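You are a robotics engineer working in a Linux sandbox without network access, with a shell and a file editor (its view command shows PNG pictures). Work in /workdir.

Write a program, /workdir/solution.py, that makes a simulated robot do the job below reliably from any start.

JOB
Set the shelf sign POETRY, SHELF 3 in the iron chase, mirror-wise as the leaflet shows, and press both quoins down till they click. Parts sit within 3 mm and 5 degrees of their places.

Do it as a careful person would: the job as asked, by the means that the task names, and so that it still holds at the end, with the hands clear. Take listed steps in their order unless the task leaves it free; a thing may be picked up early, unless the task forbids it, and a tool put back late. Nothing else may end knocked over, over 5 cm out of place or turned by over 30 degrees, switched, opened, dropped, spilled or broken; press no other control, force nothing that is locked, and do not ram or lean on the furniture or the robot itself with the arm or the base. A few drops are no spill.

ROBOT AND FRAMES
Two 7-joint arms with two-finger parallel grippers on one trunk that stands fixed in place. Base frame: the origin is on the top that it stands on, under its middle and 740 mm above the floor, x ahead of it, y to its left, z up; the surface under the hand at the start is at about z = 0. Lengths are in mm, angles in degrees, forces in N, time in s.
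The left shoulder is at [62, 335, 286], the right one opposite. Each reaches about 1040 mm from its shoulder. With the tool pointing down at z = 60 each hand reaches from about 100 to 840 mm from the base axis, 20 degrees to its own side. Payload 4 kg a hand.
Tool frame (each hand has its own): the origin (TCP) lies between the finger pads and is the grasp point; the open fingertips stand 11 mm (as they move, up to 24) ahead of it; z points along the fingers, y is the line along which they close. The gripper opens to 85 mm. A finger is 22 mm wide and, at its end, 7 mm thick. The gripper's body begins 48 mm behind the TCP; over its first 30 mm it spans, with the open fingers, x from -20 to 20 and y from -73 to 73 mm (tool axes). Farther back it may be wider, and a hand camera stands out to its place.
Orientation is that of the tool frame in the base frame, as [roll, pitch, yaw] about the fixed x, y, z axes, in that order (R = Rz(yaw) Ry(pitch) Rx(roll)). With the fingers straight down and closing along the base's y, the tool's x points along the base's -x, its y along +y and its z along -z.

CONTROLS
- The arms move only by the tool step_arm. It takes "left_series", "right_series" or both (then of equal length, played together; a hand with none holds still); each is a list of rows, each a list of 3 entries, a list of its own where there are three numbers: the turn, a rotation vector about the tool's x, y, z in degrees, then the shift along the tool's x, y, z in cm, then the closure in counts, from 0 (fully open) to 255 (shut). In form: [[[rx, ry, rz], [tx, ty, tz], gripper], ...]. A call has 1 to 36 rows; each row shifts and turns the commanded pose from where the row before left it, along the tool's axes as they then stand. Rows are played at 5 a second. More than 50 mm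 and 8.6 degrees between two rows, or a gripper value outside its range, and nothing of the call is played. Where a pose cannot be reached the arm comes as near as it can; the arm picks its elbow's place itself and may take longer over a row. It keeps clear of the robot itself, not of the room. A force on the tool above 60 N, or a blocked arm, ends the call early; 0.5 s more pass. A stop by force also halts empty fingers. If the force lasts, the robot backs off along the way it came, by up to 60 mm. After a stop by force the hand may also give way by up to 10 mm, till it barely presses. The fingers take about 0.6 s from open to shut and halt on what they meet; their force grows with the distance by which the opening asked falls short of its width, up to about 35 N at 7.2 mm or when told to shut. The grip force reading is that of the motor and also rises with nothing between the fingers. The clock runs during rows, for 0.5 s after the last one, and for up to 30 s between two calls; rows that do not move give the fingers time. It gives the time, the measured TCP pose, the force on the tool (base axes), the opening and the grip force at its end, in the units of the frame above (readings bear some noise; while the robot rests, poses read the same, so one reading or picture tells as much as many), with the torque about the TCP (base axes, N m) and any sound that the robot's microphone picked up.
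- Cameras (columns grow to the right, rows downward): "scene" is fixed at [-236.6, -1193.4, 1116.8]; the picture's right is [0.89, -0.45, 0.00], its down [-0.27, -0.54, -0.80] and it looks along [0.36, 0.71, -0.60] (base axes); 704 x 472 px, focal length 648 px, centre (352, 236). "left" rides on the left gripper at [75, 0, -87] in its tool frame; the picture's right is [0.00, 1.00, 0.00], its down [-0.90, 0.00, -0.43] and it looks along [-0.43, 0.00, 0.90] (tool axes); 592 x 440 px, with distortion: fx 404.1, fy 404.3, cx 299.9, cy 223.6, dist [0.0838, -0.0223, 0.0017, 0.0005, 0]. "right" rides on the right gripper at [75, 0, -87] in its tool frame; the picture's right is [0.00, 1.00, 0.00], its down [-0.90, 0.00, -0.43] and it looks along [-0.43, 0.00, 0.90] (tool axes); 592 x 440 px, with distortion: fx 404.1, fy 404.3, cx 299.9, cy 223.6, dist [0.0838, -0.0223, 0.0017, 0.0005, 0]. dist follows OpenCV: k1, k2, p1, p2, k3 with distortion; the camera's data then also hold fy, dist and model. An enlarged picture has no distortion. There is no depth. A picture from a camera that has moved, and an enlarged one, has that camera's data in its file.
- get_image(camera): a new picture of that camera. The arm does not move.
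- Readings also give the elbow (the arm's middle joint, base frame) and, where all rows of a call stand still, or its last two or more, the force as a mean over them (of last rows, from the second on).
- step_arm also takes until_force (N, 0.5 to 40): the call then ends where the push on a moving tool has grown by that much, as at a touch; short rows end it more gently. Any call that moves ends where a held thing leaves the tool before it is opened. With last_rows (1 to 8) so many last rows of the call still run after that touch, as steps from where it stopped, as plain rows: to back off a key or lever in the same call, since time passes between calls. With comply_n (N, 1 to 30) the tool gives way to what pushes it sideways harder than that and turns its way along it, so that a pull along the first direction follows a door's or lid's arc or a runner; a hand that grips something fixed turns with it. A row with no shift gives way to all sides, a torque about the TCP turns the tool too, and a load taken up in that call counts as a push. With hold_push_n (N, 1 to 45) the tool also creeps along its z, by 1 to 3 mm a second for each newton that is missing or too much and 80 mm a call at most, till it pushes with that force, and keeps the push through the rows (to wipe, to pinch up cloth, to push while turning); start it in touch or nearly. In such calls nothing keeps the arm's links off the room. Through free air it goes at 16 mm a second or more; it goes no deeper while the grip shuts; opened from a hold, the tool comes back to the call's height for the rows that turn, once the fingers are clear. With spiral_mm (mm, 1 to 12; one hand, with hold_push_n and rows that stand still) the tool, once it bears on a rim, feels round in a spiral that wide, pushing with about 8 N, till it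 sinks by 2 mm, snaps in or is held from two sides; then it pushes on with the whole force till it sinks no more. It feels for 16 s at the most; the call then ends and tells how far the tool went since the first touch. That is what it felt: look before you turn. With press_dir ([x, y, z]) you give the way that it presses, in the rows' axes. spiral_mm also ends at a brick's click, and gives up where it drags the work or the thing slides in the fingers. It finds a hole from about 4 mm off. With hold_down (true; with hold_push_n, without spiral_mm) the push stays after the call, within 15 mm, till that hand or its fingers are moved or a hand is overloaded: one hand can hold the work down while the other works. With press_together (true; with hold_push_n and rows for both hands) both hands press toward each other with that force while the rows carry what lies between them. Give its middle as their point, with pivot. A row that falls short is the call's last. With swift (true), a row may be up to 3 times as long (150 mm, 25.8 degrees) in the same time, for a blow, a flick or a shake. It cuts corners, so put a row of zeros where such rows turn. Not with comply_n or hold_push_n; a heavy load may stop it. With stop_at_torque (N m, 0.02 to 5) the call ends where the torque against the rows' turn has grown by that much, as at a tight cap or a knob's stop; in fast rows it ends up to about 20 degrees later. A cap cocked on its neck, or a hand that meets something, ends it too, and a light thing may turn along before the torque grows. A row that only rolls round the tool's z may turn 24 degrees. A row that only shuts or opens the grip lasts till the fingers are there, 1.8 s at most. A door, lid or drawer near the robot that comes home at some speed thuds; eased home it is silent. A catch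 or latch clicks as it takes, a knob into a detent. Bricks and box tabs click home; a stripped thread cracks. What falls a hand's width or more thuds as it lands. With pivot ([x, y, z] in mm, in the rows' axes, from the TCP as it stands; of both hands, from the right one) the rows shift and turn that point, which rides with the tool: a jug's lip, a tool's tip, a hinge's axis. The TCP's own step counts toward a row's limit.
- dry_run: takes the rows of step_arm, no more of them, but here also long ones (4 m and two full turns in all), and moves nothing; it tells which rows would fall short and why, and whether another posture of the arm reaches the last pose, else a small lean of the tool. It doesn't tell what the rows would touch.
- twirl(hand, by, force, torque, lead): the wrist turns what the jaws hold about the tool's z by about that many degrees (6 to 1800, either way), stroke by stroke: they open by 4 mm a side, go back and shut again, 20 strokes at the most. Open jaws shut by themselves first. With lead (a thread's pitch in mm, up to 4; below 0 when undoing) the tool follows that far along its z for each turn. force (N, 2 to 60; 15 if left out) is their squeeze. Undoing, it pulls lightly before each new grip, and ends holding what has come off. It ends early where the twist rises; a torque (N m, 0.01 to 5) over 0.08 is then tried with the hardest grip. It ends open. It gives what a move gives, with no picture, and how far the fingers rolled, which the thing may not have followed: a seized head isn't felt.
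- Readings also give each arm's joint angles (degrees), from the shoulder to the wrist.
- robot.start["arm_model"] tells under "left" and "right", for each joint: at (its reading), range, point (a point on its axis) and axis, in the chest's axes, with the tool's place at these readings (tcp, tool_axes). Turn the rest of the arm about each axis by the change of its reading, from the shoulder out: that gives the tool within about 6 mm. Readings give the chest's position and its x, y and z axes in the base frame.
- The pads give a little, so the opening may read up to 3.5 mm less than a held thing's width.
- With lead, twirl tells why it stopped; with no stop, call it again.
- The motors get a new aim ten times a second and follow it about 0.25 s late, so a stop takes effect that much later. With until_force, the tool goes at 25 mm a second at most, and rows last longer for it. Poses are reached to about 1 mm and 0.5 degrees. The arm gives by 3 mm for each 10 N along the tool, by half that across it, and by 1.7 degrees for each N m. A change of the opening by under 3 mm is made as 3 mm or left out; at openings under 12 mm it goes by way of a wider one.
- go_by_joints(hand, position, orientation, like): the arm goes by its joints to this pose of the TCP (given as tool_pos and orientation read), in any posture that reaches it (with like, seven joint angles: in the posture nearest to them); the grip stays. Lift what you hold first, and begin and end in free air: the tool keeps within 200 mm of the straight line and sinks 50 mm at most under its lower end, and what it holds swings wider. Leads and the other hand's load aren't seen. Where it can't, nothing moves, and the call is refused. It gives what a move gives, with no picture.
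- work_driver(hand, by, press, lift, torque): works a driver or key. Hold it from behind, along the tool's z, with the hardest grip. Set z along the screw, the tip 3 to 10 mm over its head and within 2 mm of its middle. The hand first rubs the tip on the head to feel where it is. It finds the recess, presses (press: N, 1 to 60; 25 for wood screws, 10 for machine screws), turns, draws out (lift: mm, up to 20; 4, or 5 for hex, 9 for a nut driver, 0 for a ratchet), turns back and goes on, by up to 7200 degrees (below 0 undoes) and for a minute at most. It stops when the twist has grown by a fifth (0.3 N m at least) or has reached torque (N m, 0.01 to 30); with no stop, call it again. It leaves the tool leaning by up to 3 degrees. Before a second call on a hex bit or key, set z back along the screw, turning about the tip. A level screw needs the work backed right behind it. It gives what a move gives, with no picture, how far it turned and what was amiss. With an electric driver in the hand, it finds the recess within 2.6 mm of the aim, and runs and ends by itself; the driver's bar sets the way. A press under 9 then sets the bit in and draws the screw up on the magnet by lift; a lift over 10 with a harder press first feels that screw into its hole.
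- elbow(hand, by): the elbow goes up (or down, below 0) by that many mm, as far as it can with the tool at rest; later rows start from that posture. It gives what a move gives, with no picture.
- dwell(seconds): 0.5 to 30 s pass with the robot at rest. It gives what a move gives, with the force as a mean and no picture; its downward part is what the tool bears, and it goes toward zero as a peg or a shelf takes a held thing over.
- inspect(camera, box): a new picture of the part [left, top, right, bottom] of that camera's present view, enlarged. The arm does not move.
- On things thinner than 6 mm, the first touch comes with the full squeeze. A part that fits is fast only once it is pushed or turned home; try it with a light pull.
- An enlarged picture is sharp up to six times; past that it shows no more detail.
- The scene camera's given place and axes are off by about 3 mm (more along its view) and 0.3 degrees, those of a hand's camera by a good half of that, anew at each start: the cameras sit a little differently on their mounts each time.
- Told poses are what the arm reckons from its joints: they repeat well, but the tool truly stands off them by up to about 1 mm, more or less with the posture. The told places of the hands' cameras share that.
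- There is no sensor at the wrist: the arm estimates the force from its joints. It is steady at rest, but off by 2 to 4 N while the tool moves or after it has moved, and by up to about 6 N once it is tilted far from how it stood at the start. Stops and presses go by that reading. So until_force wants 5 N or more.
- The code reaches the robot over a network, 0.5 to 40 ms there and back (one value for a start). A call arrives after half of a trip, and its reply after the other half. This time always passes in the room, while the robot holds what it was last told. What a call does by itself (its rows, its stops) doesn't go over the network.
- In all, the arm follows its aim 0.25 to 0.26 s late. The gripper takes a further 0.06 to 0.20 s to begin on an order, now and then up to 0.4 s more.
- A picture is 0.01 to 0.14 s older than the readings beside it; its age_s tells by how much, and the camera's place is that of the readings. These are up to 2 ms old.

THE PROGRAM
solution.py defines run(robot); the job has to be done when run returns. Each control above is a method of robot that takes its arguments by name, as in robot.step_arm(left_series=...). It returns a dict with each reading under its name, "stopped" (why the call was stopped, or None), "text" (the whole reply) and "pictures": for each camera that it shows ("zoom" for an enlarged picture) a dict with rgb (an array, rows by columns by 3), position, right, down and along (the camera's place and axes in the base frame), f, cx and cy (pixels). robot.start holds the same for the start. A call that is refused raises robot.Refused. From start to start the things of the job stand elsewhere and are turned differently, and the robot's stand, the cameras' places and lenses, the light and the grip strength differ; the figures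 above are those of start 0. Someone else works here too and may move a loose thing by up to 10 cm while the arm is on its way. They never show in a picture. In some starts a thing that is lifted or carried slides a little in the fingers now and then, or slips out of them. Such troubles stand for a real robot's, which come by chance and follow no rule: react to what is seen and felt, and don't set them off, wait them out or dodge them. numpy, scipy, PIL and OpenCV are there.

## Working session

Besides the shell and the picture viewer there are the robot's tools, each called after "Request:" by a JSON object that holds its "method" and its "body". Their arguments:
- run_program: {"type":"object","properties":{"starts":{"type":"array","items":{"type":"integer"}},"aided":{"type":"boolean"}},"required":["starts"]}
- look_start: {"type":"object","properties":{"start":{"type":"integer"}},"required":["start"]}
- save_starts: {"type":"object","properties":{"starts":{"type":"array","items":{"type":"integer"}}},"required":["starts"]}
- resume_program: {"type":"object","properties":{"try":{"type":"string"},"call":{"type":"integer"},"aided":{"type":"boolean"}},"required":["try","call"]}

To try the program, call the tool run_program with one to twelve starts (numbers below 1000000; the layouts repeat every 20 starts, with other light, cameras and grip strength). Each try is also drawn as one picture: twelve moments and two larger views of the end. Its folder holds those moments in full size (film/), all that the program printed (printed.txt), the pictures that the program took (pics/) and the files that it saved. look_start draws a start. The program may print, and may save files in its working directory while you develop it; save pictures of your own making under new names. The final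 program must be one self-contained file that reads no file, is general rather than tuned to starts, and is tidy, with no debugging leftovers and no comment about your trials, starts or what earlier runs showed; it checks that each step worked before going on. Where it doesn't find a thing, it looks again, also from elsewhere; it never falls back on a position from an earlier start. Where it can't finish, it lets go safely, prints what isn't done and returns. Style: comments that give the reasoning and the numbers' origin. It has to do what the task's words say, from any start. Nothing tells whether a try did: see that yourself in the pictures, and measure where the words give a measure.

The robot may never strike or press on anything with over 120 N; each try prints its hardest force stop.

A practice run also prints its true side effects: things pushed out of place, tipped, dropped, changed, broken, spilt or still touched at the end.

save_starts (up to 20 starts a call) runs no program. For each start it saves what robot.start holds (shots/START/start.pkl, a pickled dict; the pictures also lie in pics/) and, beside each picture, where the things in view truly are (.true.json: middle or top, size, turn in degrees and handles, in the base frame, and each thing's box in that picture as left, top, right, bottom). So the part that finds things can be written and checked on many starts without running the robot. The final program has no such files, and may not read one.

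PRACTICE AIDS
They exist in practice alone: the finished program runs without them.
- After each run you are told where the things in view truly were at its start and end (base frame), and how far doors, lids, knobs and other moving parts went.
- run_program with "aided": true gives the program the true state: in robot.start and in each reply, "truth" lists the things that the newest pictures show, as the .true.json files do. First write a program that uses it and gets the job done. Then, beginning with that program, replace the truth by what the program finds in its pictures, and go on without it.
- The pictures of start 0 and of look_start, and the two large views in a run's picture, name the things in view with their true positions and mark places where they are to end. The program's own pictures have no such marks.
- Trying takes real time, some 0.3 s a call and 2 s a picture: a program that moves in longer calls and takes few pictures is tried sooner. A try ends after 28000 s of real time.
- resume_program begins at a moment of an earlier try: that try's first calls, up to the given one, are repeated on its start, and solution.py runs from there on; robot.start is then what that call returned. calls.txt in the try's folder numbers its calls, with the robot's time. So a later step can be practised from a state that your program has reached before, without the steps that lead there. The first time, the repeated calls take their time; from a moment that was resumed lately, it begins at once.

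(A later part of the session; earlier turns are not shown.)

```bash
cd /workdir; ls -la . src dev runs | head -100; cat src/10_head.py src/20_geometry.py src/30_view.py
```

```text
.:
total 48
drwxr-xr-x  9 agent agent 4096 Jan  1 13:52 .
drwxr-xr-x 22 root  root  4096 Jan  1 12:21 ..
drwxr-xr-x  3 agent agent 4096 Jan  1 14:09 dev
-rw-r--r--  1 agent agent  969 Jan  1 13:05 mont.py
drwxr-xr-x  2 agent agent 4096 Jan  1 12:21 pics
drwxr-xr-x 24 agent agent 4096 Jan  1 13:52 runs
drwxr-xr-x 22 agent agent 4096 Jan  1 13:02 shots
-rw-r--r--  1 agent agent 4951 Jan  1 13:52 solution.py
drwxr-xr-x  2 agent agent 4096 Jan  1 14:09 src
drwxr-xr-x  3 agent agent 4096 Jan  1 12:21 start0
drwxr-xr-x  2 agent agent 4096 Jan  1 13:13 view

dev:
total 320
drwxr-xr-x 3 agent agent   4096 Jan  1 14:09 .
drwxr-xr-x 9 agent agent   4096 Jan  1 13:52 ..
drwxr-xr-x 2 agent agent   4096 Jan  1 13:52 __pycache__
-rw-r--r-- 1 agent agent   3277 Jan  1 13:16 base0.py
-rw-r--r-- 1 agent agent   1748 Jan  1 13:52 colstat.py
-rw-r--r-- 1 agent agent   1482 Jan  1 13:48 fing.py
-rw-r--r-- 1 agent agent 254854 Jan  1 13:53 glyphs.pkl
-rw-r--r-- 1 agent agent   2775 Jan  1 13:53 glyphs.py
-rw-r--r-- 1 agent agent   3160 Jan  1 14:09 lib.py
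-rw-r--r-- 1 agent agent   1192 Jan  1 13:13 m1.py
-rw-r--r-- 1 agent agent   1104 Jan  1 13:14 m2.py
-rw-r--r-- 1 agent agent   2345 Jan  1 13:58 meas.py
-rw-r--r-- 1 agent agent   2927 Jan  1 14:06 meas2.py
-rw-r--r-- 1 agent agent   1806 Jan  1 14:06 meas3.py
-rw-r--r-- 1 agent agent    772 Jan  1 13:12 mont.py
-rw-r--r-- 1 agent agent    976 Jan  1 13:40 mosaic.py
-rw-r--r-- 1 agent agent    807 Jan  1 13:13 rect.py
-rw-r--r-- 1 agent agent    811 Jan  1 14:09 t_survey.py

runs:
total 96
drwxr-xr-x 24 agent agent 4096 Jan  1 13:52 .
drwxr-xr-x  9 agent agent 4096 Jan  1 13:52 ..
drwxr-xr-x  3 agent agent 4096 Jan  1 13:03 002_start1
drwxr-xr-x  4 agent agent 4096 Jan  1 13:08 003_start12
drwxr-xr-x  4 agent agent 4096 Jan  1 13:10 004_start12
drwxr-xr-x  4 agent agent 4096 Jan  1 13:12 005_start12
drwxr-xr-x  4 agent agent 4096 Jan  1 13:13 006_start12
drwxr-xr-x  4 agent agent 4096 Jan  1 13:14 007_start12
drwxr-xr-x  4 agent agent 4096 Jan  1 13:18 008_start12
drwxr-xr-x  4 agent agent 4096 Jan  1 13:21 009_start12
drwxr-xr-x  4 agent agent 4096 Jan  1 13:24 010_start100
drwxr-xr-x  4 agent agent 4096 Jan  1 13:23 010_start101
drwxr-xr-x  4 agent agent 4096 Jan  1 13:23 010_start102
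drwxr-xr-x  4 agent agent 4096 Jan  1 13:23 010_start103
drwxr-xr-x  4 agent agent 4096 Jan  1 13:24 010_start104
drwxr-xr-x  4 agent agent 4096 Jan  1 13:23 010_start105
drwxr-xr-x  4 agent agent 4096 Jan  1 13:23 010_start106
drwxr-xr-x  4 agent agent 4096 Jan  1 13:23 010_start107
drwxr-xr-x  4 agent agent 4096 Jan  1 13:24 010_start108
drwxr-xr-x  4 agent agent 4096 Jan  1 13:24 010_start109
drwxr-xr-x  4 agent agent 4096 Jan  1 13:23 010_start110
drwxr-xr-x  4 agent agent 4096 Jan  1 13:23 010_start111
drwxr-xr-x  4 agent agent 4096 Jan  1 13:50 011_start0
drwxr-xr-x  4 agent agent 4096 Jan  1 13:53 012_start0

src:
total 48
drwxr-xr-x 2 agent agent  4096 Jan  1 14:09 .
drwxr-xr-x 9 agent agent  4096 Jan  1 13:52 ..
-rw-r--r-- 1 agent agent   647 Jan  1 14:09 10_head.py
-rw-r--r-- 1 agent agent  2932 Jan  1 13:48 20_geometry.py
-rw-r--r-- 1 agent agent  7655 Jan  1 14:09 30_view.py
-rw-r--r-- 1 agent agent  7495 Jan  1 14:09 40_things.py
-rw-r--r-- 1 agent agent 15666 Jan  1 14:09 50_seeing.py
"""Set POETRY / SHELF 3 in the iron chase, mirror-wise, and lock it with the quoins.

The hand cameras survey the table. Each part is then looked at closely, picked up,
measured in the fingers, lowered a little short of its place, slid home against the
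wall and its neighbour, and checked. A part that lies the wrong way up, or where the
grip for setting can't get at it, is first rolled over or moved to a free spot.
Lengths are in mm, angles in degrees, forces in N.
"""

import itertools

import cv2
import numpy as np
from scipy.ndimage import maximum_filter1d
from scipy.spatial import ConvexHull
from scipy.spatial.transform import Rotation


# ---------------------------------------------------------------------------
# Geometry. A frame is a 4 x 4 matrix; a box is (frame of its middle, size).
# ---------------------------------------------------------------------------

X, Y, Z = np.eye(3)


def spin(axis, degrees):
    return Rotation.from_rotvec(np.asarray(axis, float) * degrees, degrees=True).as_matrix()


def frame(place=(0, 0, 0), axes=np.eye(3)):
    result = np.eye(4)
    result[:3, :3], result[:3, 3] = axes, place
    return result


def shifted(pose, by):
    """The pose moved by a vector of the frame that it is given in."""
    return frame(by) @ pose


def carry(pose, points):
    return np.asarray(points, float) @ pose[:3, :3].T + pose[:3, 3]


def angle_between(a, b):
    return np.degrees(Rotation.from_matrix(a[:3, :3].T @ b[:3, :3]).magnitude())


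def heading(vector):
    return np.degrees(np.arctan2(vector[1], vector[0]))


def wrapped(degrees):
    return (degrees + 180) % 360 - 180


def box_between(low, high):
    low, high = np.array(low, float), np.array(high, float)
    return frame((low + high) / 2), np.abs(high - low)


def moved(pose, boxes):
    return [(pose @ middle, size) for middle, size in boxes]


def corners(box):
    return carry(box[0], np.array(list(itertools.product((-.5, .5), repeat=3))) * box[1])


def clearance(first, second, enough=40.):
    """The least gap between two sets of boxes (separating axes; < 0 is overlap)."""
    if not first or not second:
        return enough
    (pose_a, size_a), (pose_b, size_b) = (map(np.array, zip(*s)) for s in (first, second))
    apart = pose_a[:, None, :3, 3] - pose_b[None, :, :3, 3]
    radii = (np.linalg.norm(size_a, axis=1)[:, None] + np.linalg.norm(size_b, axis=1)) / 2
    i, j = np.nonzero(np.linalg.norm(apart, axis=2) - radii < enough)
    if not len(i):
        return enough
    a, b = (pose[k, :3, :3].transpose(0, 2, 1) for pose, k in ((pose_a, i), (pose_b, j)))
    axes = np.concatenate([a, b, np.cross(a[:, :, None], b[:, None]).reshape(-1, 9, 3)], 1)
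    length = np.linalg.norm(axes, axis=2)
    gap = np.abs(axes @ apart[i, j, :, None])
    for own, size in ((a, size_a[i]), (b, size_b[j])):
        gap -= np.abs(axes @ own.transpose(0, 2, 1)) @ size[:, :, None] / 2
    gap = np.where(length > 1e-3, gap[..., 0] / np.maximum(length, 1e-3), -np.inf)
    return min(enough, gap.max(1).min())


def behind(boxes, eye, points, margin=0.):
    """Which points the boxes, grown by the margin, hide from the eye."""
    hidden = np.zeros(points.shape[:-1], bool)
    for pose, size in boxes:
        start = (eye - pose[:3, 3]) @ pose[:3, :3]
        ray = (points - eye) @ pose[:3, :3] + 1e-9
        one, other = ((side * (size / 2 + margin) - start) / ray for side in (-1, 1))
        enter, leave = np.minimum(one, other).max(-1), np.maximum(one, other).min(-1)
        hidden |= (enter < leave) & (enter < 1) & (leave > 0)
    return hidden


# ---------------------------------------------------------------------------
# Pictures, and fitting a model's edges to them
# ---------------------------------------------------------------------------

EDGE_STEP = .03     # slope per pixel that scores 0.5; grain makes about a fifth of it


class View:
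    """One undistorted picture, with the camera's place and what blocks its sight."""

    def __init__(self, picture, eye, blockers=()):
        self.eye, self.blockers = np.array(eye, float), list(blockers)
        self.axes = np.array([picture['right'], picture['down'], picture['along']], float)
        self.focal = picture['f']
        self.centre = np.array([picture['cx'], picture['cy']]) - .5
        # Logarithms turn light and exposure into offsets, so that the two colour
        # ratios show the material and hardly the shadows. The 8 tames dark grain.
        smooth = cv2.GaussianBlur(np.asarray(picture['rgb'], np.float32), (0, 0), .9)
        red, green, blue = cv2.split(np.log(smooth + 8))
        self.colour = cv2.merge([red - green, green - blue, green])
        # A step in the ratios counts double: shadows make steps in brightness only.
        weighted = self.colour * np.float32([2, 2, 1])
        self.slopes = [cv2.Sobel(weighted, cv2.CV_32F, 1 - k, k, scale=1 / 8) for k in (0, 1)]

    def project(self, points):
        local = (points - self.eye) @ self.axes.T
        return self.centre + self.focal * local[..., :2] / np.maximum(local[..., 2:], 1)

    def sees(self, points, blockers=(), margin=1.):
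        pixels = self.project(points)
        inside = (pixels > 2) & (pixels < np.array(self.colour.shape[1::-1]) - 3)
        return inside.all(-1) & ~behind(self.blockers + list(blockers), self.eye, points, margin)

    @staticmethod
    def sample(image, pixels):
        return cv2.remap(image, pixels.astype(np.float32), None, cv2.INTER_LINEAR,
                         borderMode=cv2.BORDER_REPLICATE)

    def colour_at(self, points):
        return self.sample(self.colour, self.project(points))

    def edge_strength(self, pixels, normals, inked):
        """0..1 for the step across the normals; an inked edge has to get lighter."""
        across = sum(self.sample(slope, pixels) * normals[:, None, k, None]
                     for k, slope in enumerate(self.slopes))
        step = np.where(inked[:, None], np.maximum(across[..., 2], 0) / 2,
                        np.linalg.norm(across, axis=2))
        return step / (step + EDGE_STEP)


class Outline:
    """Points along a model's edges, each with the normals of the two faces there."""

    def __init__(self, edges, spacing, least=1):
        rows = []
        for start, end, face, other_face, inked in edges:
            start, end = np.array(start, float), np.array(end, float)
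            length = np.linalg.norm(end - start)
            count = max(1 if inked else least, round(length / spacing))
            rows += [(start + (end - start) * (k + .5) / count, (end - start) / length,
                      (face, other_face), inked) for k in range(count)]
        self.points, self.along, self.faces, self.inked = map(np.array, zip(*rows))

    def shown(self, view, pose, blockers=(), contour=False):
        """The points in sight: where they are, their normals in the picture, their ink.

        With contour, only the ink's edges and those against the background count.
        """
        points = carry(pose, self.points)
        sight = (view.eye - points) @ pose[:3, :3]
        sight /= np.linalg.norm(sight, axis=1, keepdims=True)
        facing = (self.faces @ sight[:, :, None])[..., 0] > .03
        keep = facing.any(1) & view.sees(points, blockers)
        if contour:
            keep &= self.inked | ~facing.all(1)
        points = points[keep]
        along = view.project(points + self.along[keep] @ pose[:3, :3].T) - view.project(points)
        along /= np.linalg.norm(along, axis=1, keepdims=True) + 1e-9
        return points, along[:, ::-1] * (-1, 1), self.inked[keep]

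    def contour_score(self, view, pose, blockers=()):
        """How well the contour fits. Unlike inner edges it shows in any light."""
        points, normals, inked = self.shown(view, pose, blockers, contour=True)
        if len(points) < 8:
            return 0.
        return view.edge_strength(view.project(points)[:, None], normals, inked).mean()


def ring(points, z, face=Z, inked=False):
    """The edges of a closed polygon at height z."""
    return [((*a, z), (*b, z), face, face, inked)
            for a, b in zip(points, [*points[1:], points[0]])]


def rectangle(width, length):
    return [(x * width / 2, y * length / 2) for x, y in ((-1, -1), (1, -1), (1, 1), (-1, 1))]


def solid_edges(vertices):
    """The edges of the convex solid with these corners."""
    hull = ConvexHull(vertices)
    normals = hull.equations[:, :3]
    return [(*vertices[np.intersect1d(hull.simplices[i], hull.simplices[j])],
             normals[i], normals[j], False)
            for i, neighbours in enumerate(hull.neighbors) for j in neighbours
            if i < j and normals[i] @ normals[j] < .999]


def on_table(mm, degrees):
    """The freedoms of a thing at rest: (is it a turn, axis, how far to search)."""
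    return [(False, X, mm), (False, Y, mm), (True, Z, degrees)]


def fit(views, outline, pose, freedoms, blockers=(), rounds=4):
    """The pose near this one that lays the outline on edges, and its score (0..1).

    Each round reads the edge strength along every point's normal once and then
    scores a whole grid of poses by table look-up. The readings are widened to the
    grid's pitch, so that no edge is stepped over; the next grid is a third as wide.
    """
    def nudge(amounts):
        result = pose.copy()
        for (turns, axis, _), amount in zip(freedoms, amounts):
            if turns:
                result[:3, :3] = spin(axis, amount) @ result[:3, :3]
            else:
                result[:3, 3] += axis * amount
        return result

    reach = np.array([freedom[2] for freedom in freedoms], float)
    grid = np.array(list(itertools.product(np.linspace(-1, 1, 9), repeat=len(reach))))
    score = 0.
    for _ in range(rounds):
        total, count = np.zeros(len(grid)), 0
        probes = [nudge(amounts) @ np.linalg.inv(pose) for amounts in np.diag(reach) / 10]
        for view in views:
            points, normals, inked = outline.shown(view, pose, blockers)
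            if len(points) < 8:
                continue
            pixels = view.project(points)
            rates = np.array([((view.project(carry(probe, points)) - pixels) * normals).sum(1)
                              for probe in probes]) * 10
            widest = np.abs(rates).sum(0)
            pitch = np.clip(widest.max() / 60, .1, 1)
            half = int(widest.max() / pitch) + 2
            offsets = np.arange(-half, half + 1) * pitch
            strength = view.edge_strength(pixels[:, None] + offsets[:, None] * normals[:, None],
                                          normals, inked)
            strength = maximum_filter1d(strength, 2 * int(widest.mean() / 10 / pitch) + 1)
            columns = np.rint(grid @ rates / pitch).astype(int) + half
            total += strength[np.arange(len(points)), columns].sum(1)
            count += len(points)
        if not count:
            return pose, 0.
        # The slight pull to the middle leaves alone what the edges in sight don't fix.
        best = np.argmax(total / count - .004 * (grid ** 2).sum(1) * reach[0] / freedoms[0][2])
        pose, score = nudge(grid[best] * reach), total[best] / count
        reach /= 3
    return pose, score
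```

```bash
cd /workdir; cat src/40_things.py src/50_seeing.py
```

```text
# ---------------------------------------------------------------------------
# The things of the job. Their sizes are measured from enlarged pictures.
# A part's own axes are the leaflet's: x along the lines, y to the far wall, z up.
# ---------------------------------------------------------------------------

# The printing faces as seen from above (so mirrored), traced in tenths of a mm about
# the block's middle: outer edges anticlockwise, holes clockwise after the slash.
GLYPHS = {
    'P': '-48,136 -68,121 -84,90 -89,50 -81,7 -66,-18 -39,-37 -20,-42 44,-43 44,-144 89,-144 '
         '89,144 -12,144 / -29,91 -6,99 44,99 44,4 -12,4 -36,18 -43,38 -41,74',
    'O': '0,145 -27,141 -57,128 -76,110 -97,69 -107,0 -97,-69 -76,-110 -57,-128 -27,-141 0,-145 '
         '27,-141 57,-128 76,-110 97,-69 107,0 97,69 76,110 57,128 27,141 / 0,99 25,94 46,75 '
         '59,43 63,0 59,-43 46,-75 25,-94 0,-99 -25,-94 -46,-75 -59,-43 -63,0 -59,43 -46,75 '
         '-25,94',
    'E': '-72,144 -72,99 38,99 38,25 -65,25 -65,-22 38,-22 38,-100 -78,-100 -78,-144 78,-144 '
         '78,144',
    'T': '-90,144 -90,100 -22,100 -22,-144 22,-144 22,100 90,100 90,144',
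    'R': '-42,139 -67,122 -80,102 -87,48 -79,14 -65,-8 -42,-24 -96,-144 -49,-144 -1,-38 52,-38 '
         '52,-144 95,-144 95,144 -18,144 / -36,86 -13,98 52,98 52,13 -5,12 -28,18 -43,45 -43,68',
    'Y': '-99,144 -23,-25 -23,-144 23,-144 23,-25 99,144 53,144 0,26 -53,144',
    'S': '-12,145 -39,141 -64,127 -79,107 -87,76 -47,68 -38,87 -26,99 -12,104 21,101 35,92 '
         '41,79 38,55 30,44 14,35 -46,17 -69,3 -88,-24 -94,-66 -89,-96 -68,-125 -38,-140 '
         '2,-145 45,-137 70,-122 83,-104 94,-70 54,-60 43,-82 22,-98 4,-101 -34,-96 -47,-81 '
         '-50,-55 -40,-38 -25,-28 29,-11 56,3 76,24 84,49 82,91 67,121 33,141',
    'H': '-108,144 -108,-144 -57,-144 -57,-21 57,-21 57,-144 108,-144 108,144 57,144 57,30 '
         '-57,30 -57,144',
    'L': '72,144 36,144 36,-100 -72,-100 -72,-144 72,-144',
    'F': '-75,144 -75,100 35,100 35,8 -71,8 -71,-37 35,-37 35,-144 75,-144 75,144',
    '3': '-16,145 -36,140 -56,129 -70,113 -77,95 -80,61 -75,40 -58,18 -36,4 -59,-6 -75,-22 '
         '-84,-42 -86,-76 -77,-107 -60,-128 -29,-142 11,-145 43,-136 65,-120 81,-93 86,-67 '
         '41,-60 29,-87 11,-99 -12,-100 -30,-89 -37,-72 -35,-42 -23,-28 -13,-23 24,-19 25,24 '
         '-9,28 -21,35 -30,50 -30,83 -16,97 5,101 27,89 37,65 84,68 72,107 53,129 20,144',
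    'A': '-27,144 -109,-144 -66,-144 -45,-72 45,-72 66,-144 109,-144 27,144 / 0,92 33,-25 -33,-25',
    'N': '104,144 46,144 -60,-70 -60,144 -104,144 -104,-144 -46,-144 60,70 60,-144 104,-144',
}
LETTER_WIDTHS = {'P': 21.7, 'O': 25.1, 'E': 19.7, 'T': 22.2, 'R': 23.1, 'Y': 24.1, 'S': 22.4,
                 'H': 25.6, 'L': 18.3, 'F': 19.0, '3': 21.1, 'A': 26.1, 'N': 24.6}
RELIEF = 2.7            # a printing face stands this far above its block
LEAD_IN = (1.5, 2.4)    # the bevel round a quoin's foot: inward, upward


class Kind:
    """What a part looks like, and the turns that leave it as it was."""

    def __init__(self, name, material, size):
        self.name, self.material, self.size = name, material, np.array(size, float)
        self.is_letter, self.is_quoin = name in GLYPHS, material in ('red', 'blue')
        self.vertices = corners((frame(), self.size))
        self.alike = [np.eye(3)]
        self.rests = [np.eye(3), spin(X, 90), spin(Y, 90)]
        ink = []
        if self.is_letter:
            self.vertices[:, 2] = np.minimum(self.vertices[:, 2], size[2] / 2 - RELIEF)
            self.glyph = [np.array([p.split(',') for p in line.split()], float) / 10
                          for line in GLYPHS[name].split('/')]
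            ink = [edge for line in self.glyph for edge in ring(line, size[2] / 2, inked=True)]
            if name == 'O':
                self.alike.append(spin(Z, 180))
        elif self.is_quoin:
            foot, top = self.vertices[0::2], self.vertices[1::2]
            self.vertices = np.vstack([top, foot + LEAD_IN[1] * Z,
                                       foot - LEAD_IN[0] * np.sign(foot) * (X + Y)])
            self.alike.append(spin(Z, 180))
            self.rests.append(spin(X, 180))
        else:
            self.alike += [spin(axis, 180) for axis in (Z, X, Y)]
        # Short edges get as many points as middling ones: they fix length and bevel.
        self.outline = Outline(solid_edges(self.vertices) + ink, 1.5 if ink else 5, least=8)


KINDS = {kind.name: kind for kind in [
    *(Kind(name, 'wood', (width, 34, 23)) for name, width in LETTER_WIDTHS.items()),
    Kind('quad', 'grey', (12, 34, 17)),
    Kind('word space', 'grey', (33, 34, 17)),
    Kind('long reglet', 'brown', (158.8, 14, 17)),
    Kind('short reglet', 'brown', (95.7, 14, 17)),
    Kind('blue quoin', 'blue', (43.7, 15, 20.8)),
    Kind('red quoin', 'red', (71.6, 15, 20.8))]}
LUMP = Kind('something', 'wood', (34, 34, 34))     # seen, but not recognised


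class Part:
    def __init__(self, kind, pose):
        self.kind, self.pose = kind, pose
        self.examined = False       # only a close look tells bevels, and S from its reverse

    @property
    def place(self):
        return self.pose[:3, 3]

    @property
    def box(self):
        return self.pose, self.kind.size


class Fixture:
    """A large thing that stays where it is; its origin lies on the table."""

    def __init__(self, size, edges, boxes, floor=0.):
        self.size, self.boxes, self.floor = np.array(size, float), boxes, floor
        self.outline = Outline(edges, 4, least=6)

    def covers(self, pose, points, margin=0.):
        local = carry(np.linalg.inv(pose), points)[..., :2]
        return (np.abs(local) < self.size / 2 + margin).all(-1)


def open_box(size, wall, floor, height, lugs=()):
    x, y = np.array(size) / 2
    boxes = [box_between((-x, -y, 0), (x, y, floor))]
    for side in (-1, 1):
        boxes += [box_between((side * x, -y, 0), (side * (x - wall), y, height)),
                  box_between((-x, side * y, 0), (x, side * (y - wall), height))]
    edges = solid_edges(corners(box_between((-x, -y, 0), (x, y, height))))
    edges += ring(rectangle(2 * (x - wall), 2 * (y - wall)), height)
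    for middle in lugs:
        boxes.append((frame((*middle, height / 2)), np.array([8.6, 8.6, height])))
        edges += ring(np.add(rectangle(8.6, 8.6), middle), height)
    return Fixture(size, edges, boxes, floor)


RIM = 15.                                   # the top of the chase's walls and lugs
RIGHT_WALL, FAR_WALL = 94.6, 55.6           # their inner faces, from the chase's middle
CHASE = open_box((217, 139), 13.9, 4, RIM,
                 lugs=[(-25.6, -51.3), (55.2, -51.3), (-90.3, -19.6), (-90.3, 33.2)])
TRAY = open_box((244, 155), 6, 6, 12)


def leaflet():
    """An A3 sheet that leans back by 28 degrees on an easel; the origin is on its foot."""
    lean = frame(axes=spin(Y, 28))
    sheet = carry(lean, [(0, y, z) for y, z in ((210, 297), (210, 2), (-210, 2), (-210, 297))])
    edges = [(a, b, -lean[:3, 0], -lean[:3, 0], False) for a, b in zip(sheet, sheet[1:])]
    boxes = moved(lean, [box_between((0, -211, 0), (8, 211, 300))])
    return Fixture((0, 420), edges, boxes + [box_between((10, -211, 0), (150, 211, 6))])


LEAFLET = leaflet()

# What stands on the table of the robot itself: two arm pedestals and a camera mast.
ROBOT_BOXES = [*(box_between((20, side * 290, 0), (102, side * 372, 330)) for side in (-1, 1)),
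               box_between((-42, -38, 0), (36, 38, 130))]


# ---------------------------------------------------------------------------
# Finding the things in a picture
# ---------------------------------------------------------------------------

def table_colour(view):
    """The commonest pair of colour ratios among the brighter pixels of a wide view."""
    pixels = view.colour.reshape(-1, 3)
    ratios = pixels[pixels[:, 2] > np.median(pixels[:, 2]) - .2, :2]
    counts, *bins = np.histogram2d(*ratios.T, bins=70, range=((-.25, .45), (-.15, .55)))
    peak = np.unravel_index(cv2.GaussianBlur(counts, (0, 0), 1.5).argmax(), counts.shape)
    near = (np.abs(ratios - [edges[k] for edges, k in zip(bins, peak)]) < .04).all(1)
    return np.median(ratios[near], axis=0)


def square_grid(middle, reach, pitch, z):
    steps = np.arange(-reach, reach + pitch / 2, pitch)
    x, y = np.meshgrid(middle[0] + steps, middle[1] + steps)
    return np.dstack([x, y, np.full_like(x, z)])


class Chart:
    """A picture laid flat at the parts' half height, its cells sorted by material."""

    HEIGHT = 10.

    def __init__(self, view, table, middle, reach, pitch):
        self.view, self.pitch = view, pitch
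        self.points = square_grid(middle, reach, pitch, self.HEIGHT)
        self.valid = view.sees(self.points)
        colour = view.colour_at(self.points) - (*table, 0)
        # Lamps and shadows tint the table a little, so the table nearby is the better
        # white point. Where there is none, tray and iron give the brightness: they are
        # 0.75 and 0.55 darker than the table.
        warm, yellow, light = colour[self.valid].T if self.valid.any() else np.zeros((3, 1))
        bare = (np.abs(warm) < .06) & (yellow > -.05) & (yellow < .1)
        if bare.mean() > .25:
            colour -= [np.median(channel[bare]) for channel in (warm, yellow, light)]
        else:
            colour[..., 2] -= np.median(light + np.select([warm > .22, yellow < -.06], [.75, .55]))
        warm, yellow, self.light = colour.transpose(2, 0, 1)
        # Against the table (red/green, green/blue): grey parts and iron are at about
        # (-.05, -.13), letter blocks (.13, .22), reglets and trays (.35, .22); the
        # limits lie halfway.
        red, blue = warm - yellow > .35, warm < -.25
        brown = (warm > .23) & ~red
        other = ~(red | blue | brown)
        self.masks = {'red': red, 'blue': blue, 'brown': brown,
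                      'grey': other & (yellow < -.06), 'wood': other & (yellow > .13),
                      'table': other & (yellow > -.06) & (yellow < .13)}

    def silhouette(self, vertices, margin=0.):
        """The cells that a convex solid covers in the picture."""
        eye = self.view.eye
        flat = eye + (vertices - eye) * ((eye[2] - self.HEIGHT) / (eye[2] - vertices[:, 2:]))
        hull = cv2.convexHull(np.int32((flat - self.points[0, 0])[:, :2] / self.pitch * 16))
        mask = cv2.fillConvexPoly(np.zeros(self.valid.shape, np.uint8), hull, 1, shift=4)
        if margin:
            cv2.polylines(mask, [hull], True, 1, max(1, int(2 * margin / self.pitch)), shift=4)
        return mask > 0

    def tidied(self, mask, thinnest, widest_gap=0.):
        mask = np.uint8(mask)
        for operation, mm in ((cv2.MORPH_CLOSE, widest_gap), (cv2.MORPH_OPEN, thinnest)):
            size = int(mm / self.pitch) | 1
            mask = cv2.morphologyEx(mask, operation,
                                    cv2.getStructuringElement(cv2.MORPH_ELLIPSE, (size, size)))
        return mask > 0

    def blobs(self, mask, least, most, whole=True):
        """The connected patches of this many square mm; with whole, those fully in sight."""
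        _, labels, stats, _ = cv2.connectedComponentsWithStats(np.uint8(mask & self.valid))
        inner = cv2.erode(np.uint8(self.valid), np.ones((3, 3)), borderValue=0) > 0
        cut = set(labels[~inner]) if whole else ()
        return [labels == k for k, area in enumerate(stats[:, 4] * self.pitch ** 2)
                if k and least < area < most and k not in cut]

    def frame_round(self, mask):
        """The least rectangle round the cells: its frame (x is the long side) and size."""
        middle, size, angle = cv2.minAreaRect(np.float32(self.points[mask][:, :2]))
        return frame((*middle, 0), spin(Z, angle + 90 * (size[1] > size[0]))), sorted(size)[::-1]

    def lies_on_something_known(self, blob):
        """False for look-alikes on the floor or on other desks."""
        size = int(24 / self.pitch)
        around = (cv2.dilate(np.uint8(blob), np.ones((size, size))) > 0) & ~blob & self.valid
        return (self.masks['table'] | self.masks['brown'])[around].mean() > .4


def find_open_boxes(charts, fixture, mask_of):
    """The poses of the chase or of the trays, from whichever chart shows them whole."""
    found = []
    for chart in charts:
        for blob in chart.blobs(mask_of(chart), 6000, 50000):
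            pose, size = chart.frame_round(blob)
            if np.abs(size - fixture.size).max() > 18 or any(
                    fixture.covers(known, pose[:3, 3]) for known in found):
                continue
            # Only the lugs tell one way round from the other.
            pose, score = max((fit([chart.view], fixture.outline, pose @ frame(axes=spin(Z, turn)),
                                   on_table(7, 3)) for turn in (0, 180)), key=lambda r: r[1])
            if score > .45:
                found.append(pose)
    return found


def find_leaflet(charts):
    """The sheet is the large white patch beyond the parts; its near edge is its foot."""
    cells = [chart.points[blob] for chart in charts
             for blob in chart.blobs(chart.tidied(chart.masks['grey'] & (chart.light > -.4), 8),
                                     4000, np.inf, whole=False)
             if chart.points[blob][:, 0].min() > 400 and abs(chart.points[blob][:, 1].mean()) < 430]
    if not cells:
        return None
    cells = np.vstack(cells)
    foot = np.percentile(cells[:, 0], 1)
    ends = np.percentile(cells[cells[:, 0] < foot + 30, 1], (.5, 99.5))
    return fit([chart.view for chart in charts], LEAFLET.outline, frame((foot, ends.mean(), 0)),
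               on_table(25, 6), rounds=5)[0]


def at_rest(kind, axes, place, floor):
    return frame((*place[:2], floor + np.abs(axes[2]) @ kind.size / 2), axes)


def recognise_block(chart, blob, kinds, floor):
    """The kind and pose whose silhouette makes this blob, or None."""
    eye, flat = chart.view.eye, chart.points[blob].mean(0)
    box, (length, width) = chart.frame_round(blob)
    slender = length > 2.5 * width
    turns = heading(box[:3, 0]) + np.arange(0, 360, 90 if slender else 10)
    candidates = []
    for kind in kinds:
        for rest in kind.rests:
            z = at_rest(kind, rest, flat, floor)[2, 3]
            middle = eye + (flat - eye) * (eye[2] - z) / (eye[2] - flat[2])
            for turn in turns[:len(turns) // 2]:
                pose = frame(middle, spin(Z, turn) @ rest)
                covered = chart.silhouette(carry(pose, kind.vertices))
                candidates.append(((covered & blob).sum() / (covered | blob).sum(), kind, pose))
    candidates.sort(key=lambda c: -c[0])
    results = []
    for overlap, kind, start in candidates[:8]:
        if overlap < max(.5, candidates[0][0] - .15):
            break
        for turn in (0, 180) if kind.is_quoin else (0,):
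            pose = frame(start[:3, 3], spin(Z, turn) @ start[:3, :3])
            pose, _ = fit([chart.view], kind.outline, pose, on_table(4, 4 if slender else 9))
            results.append((kind.outline.contour_score(chart.view, pose), kind, pose))
    score, kind, pose = max(results, key=lambda r: r[0], default=(0, None, None))
    return Part(kind, pose) if score > .45 else None


def read_letter(view, point, floor):
    """The upright letter whose face is near the line of sight to the point, or None."""
    pitch, top = .6, floor + 23
    middle = view.eye + (point - view.eye) * (view.eye[2] - top) / (view.eye[2] - point[2])
    colour = view.colour_at(square_grid(middle, 60 * pitch, pitch, top))
    # In the red channel both the block and a tray are far lighter than the ink.
    patch = colour[..., 0] + colour[..., 2]
    ink = np.percentile(patch[35:-35, 35:-35], 3)
    patch = np.clip(patch, ink, ink + .7).astype(np.float32)
    blur = max(.7, 1.3 * np.linalg.norm(middle - view.eye) / view.focal / pitch)
    turns = np.arange(0, 360, 6)
    turned = [cv2.warpAffine(patch, cv2.getRotationMatrix2D((60, 60), float(turn), 1), (121, 121))
              for turn in turns]
    matches = []
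    for kind in (KINDS[name] for name in GLYPHS):
        half = np.int32(kind.size[:2] / 2 / pitch)
        template = np.ones(2 * half[::-1] + 1, np.float32)
        cv2.fillPoly(template, [np.int32((line / pitch + half) * 16) for line in kind.glyph], 0,
                     shift=4)
        template = cv2.GaussianBlur(template, (0, 0), blur)
        (left, low), (right, high) = 60 - half - 16, 61 + half + 16
        peaks = [cv2.minMaxLoc(cv2.matchTemplate(image[low:high, left:right], template,
                                                 cv2.TM_CCOEFF_NORMED))[1::2] for image in turned]
        # The best match in each half turn: S and H are nearly the same upside down.
        best = np.argmax([value for value, _ in peaks])
        opposite = (best + len(turns) // 2 + np.arange(-1, 2)) % len(turns)
        for k in (best, max(opposite, key=lambda k: peaks[k][0])):
            axes = spin(Z, turns[k])
            place = middle + axes[:, :2] @ (np.subtract(peaks[k][1], 16) * pitch)
            matches.append((peaks[k][0], kind, at_rest(kind, axes, place, floor)))
    matches.sort(key=lambda m: -m[0])
    results = []
    for likeness, kind, pose in matches[:3]:
        if likeness > max(.62, matches[0][0] - .12):
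            pose, _ = fit([view], kind.outline, pose, on_table(1.5, 5), rounds=3)
            results.append((likeness + kind.outline.contour_score(view, pose), kind, pose))
    return Part(*max(results, key=lambda r: r[0])[1:]) if results else None


class Scene:
    """What is known to stand where."""

    def __init__(self):
        self.chase = self.leaflet = None
        self.trays, self.loose = [], []
        self.forme = []         # the parts that are set, with poses in the chase's frame

    def floor_under(self, point):
        for fixture, pose in [(CHASE, self.chase), *((TRAY, tray) for tray in self.trays)]:
            if pose is not None and fixture.covers(pose, point):
                return fixture.floor
        return 0.

    def forme_boxes(self, but=None):
        return moved(self.chase, [part.box for part in self.forme if part is not but])

    def tall_boxes(self):
        return ROBOT_BOXES + ([] if self.leaflet is None else moved(self.leaflet, LEAFLET.boxes))

    def obstacles(self, but=None):
        boxes = self.tall_boxes() + [part.box for part in self.loose if part is not but]
        for tray in self.trays:
            boxes += moved(tray, TRAY.boxes)
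        if self.chase is not None:
            boxes += moved(self.chase, CHASE.boxes) + self.forme_boxes(but)
        return boxes

    def find_fixtures(self, charts):
        if self.leaflet is None:
            self.leaflet = find_leaflet(charts)
        for chart in charts:
            self.blank_out(chart, self.tall_boxes())
        for pose in find_open_boxes(charts, CHASE, lambda chart: chart.tidied(
                chart.masks['grey'] & (chart.light < -.25), 7)):
            self.chase = pose
        for pose in find_open_boxes(charts, TRAY, lambda chart: chart.tidied(
                self.filled(chart.masks['brown']), 30)):
            self.trays = [old for old in self.trays if not TRAY.covers(pose, old[:3, 3], 40)]
            self.trays.append(pose)

    @staticmethod
    def filled(mask):
        rims, _ = cv2.findContours(np.uint8(mask), cv2.RETR_EXTERNAL, cv2.CHAIN_APPROX_SIMPLE)
        return cv2.drawContours(np.zeros(mask.shape, np.uint8), rims, -1, 1, cv2.FILLED) > 0

    @staticmethod
    def blank_out(chart, boxes, margin=4.):
        for box in boxes:
            covered = chart.silhouette(corners(box), margin)
            for mask in chart.masks.values():
                mask &= ~covered

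    def parts_in(self, chart, known=()):
        """The loose parts that the chart shows whole, apart from those already known."""
        masks, parts = chart.masks, []
        self.blank_out(chart, self.tall_boxes())
        self.blank_out(chart, [part.box for part in known])
        in_chase = np.zeros_like(chart.valid)
        if self.chase is not None:
            self.blank_out(chart, self.forme_boxes(), 1.5)
            in_chase = CHASE.covers(self.chase, chart.points, 8)
        ink = (masks['grey'] | masks['table']) & (chart.light < -.85) & ~in_chase
        blocks = dict(red=masks['red'], blue=masks['blue'], brown=masks['brown'].copy(),
                      grey=masks['grey'] & (chart.light > np.where(in_chase, -.25, -.7)))
        for tray in self.trays:
            blocks['brown'] &= ~TRAY.covers(tray, chart.points, 4)
        for material, mask in blocks.items():
            kinds = [kind for kind in KINDS.values() if kind.material == material]
            for blob in chart.blobs(chart.tidied(mask, 7), 170, 5000):
                middle = chart.points[blob].mean(0)
                floor = self.floor_under(middle)
                if floor or chart.lies_on_something_known(blob):
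                    part = recognise_block(chart, blob, kinds, floor)
                    parts += [part] if part else []
        self.blank_out(chart, [part.box for part in parts], 3)
        # Letters may touch, so they are read off one by one where the wood is densest.
        wood = np.float32(chart.tidied(masks['wood'] | ink, 8, 5) & chart.valid)
        size, border = int(21 / chart.pitch), int(36 / chart.pitch)
        whole = cv2.erode(np.uint8(chart.valid), np.ones((border, border)), borderValue=0)
        while True:
            density = cv2.GaussianBlur(cv2.blur(wood, (size, size)), (0, 0), size / 6)
            cell = np.unravel_index(density.argmax(), density.shape)
            if density[cell] < .5:
                return parts
            middle = chart.points[cell]
            floor = self.floor_under(middle)
            disc = np.linalg.norm(chart.points - middle, axis=2) < 24
            part = None
            if whole[cell] and (floor or chart.lies_on_something_known(disc)):
                part = read_letter(chart.view, middle, floor)
                parts.append(part or Part(LUMP, at_rest(LUMP, np.eye(3), middle, floor)))
            wood[disc if part is None else chart.silhouette(corners(part.box), 3)] = 0
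            wood[np.linalg.norm(chart.points - middle, axis=2) < 10] = 0

    def update(self, charts):
        """Take what these wide views show; keep what none of them could have seen."""
        self.find_fixtures(charts)
        seen = []
        for chart in charts:
            known = [part for part in seen if part.kind is not LUMP]
            for part in self.parts_in(chart, known):
                near = [old for old in seen if np.linalg.norm((old.place - part.place)[:2]) < 16]
                if all(old.kind is LUMP for old in near):
                    seen = [old for old in seen if old not in near] + [part]
        self.loose = seen + [
            part for part in self.loose
            if not any(chart.view.sees(corners((part.pose, part.kind.size + 30)),
                                       self.tall_boxes()).all() for chart in charts)
            and all(np.linalg.norm(part.place - new.place) > 16 for new in seen)]
```

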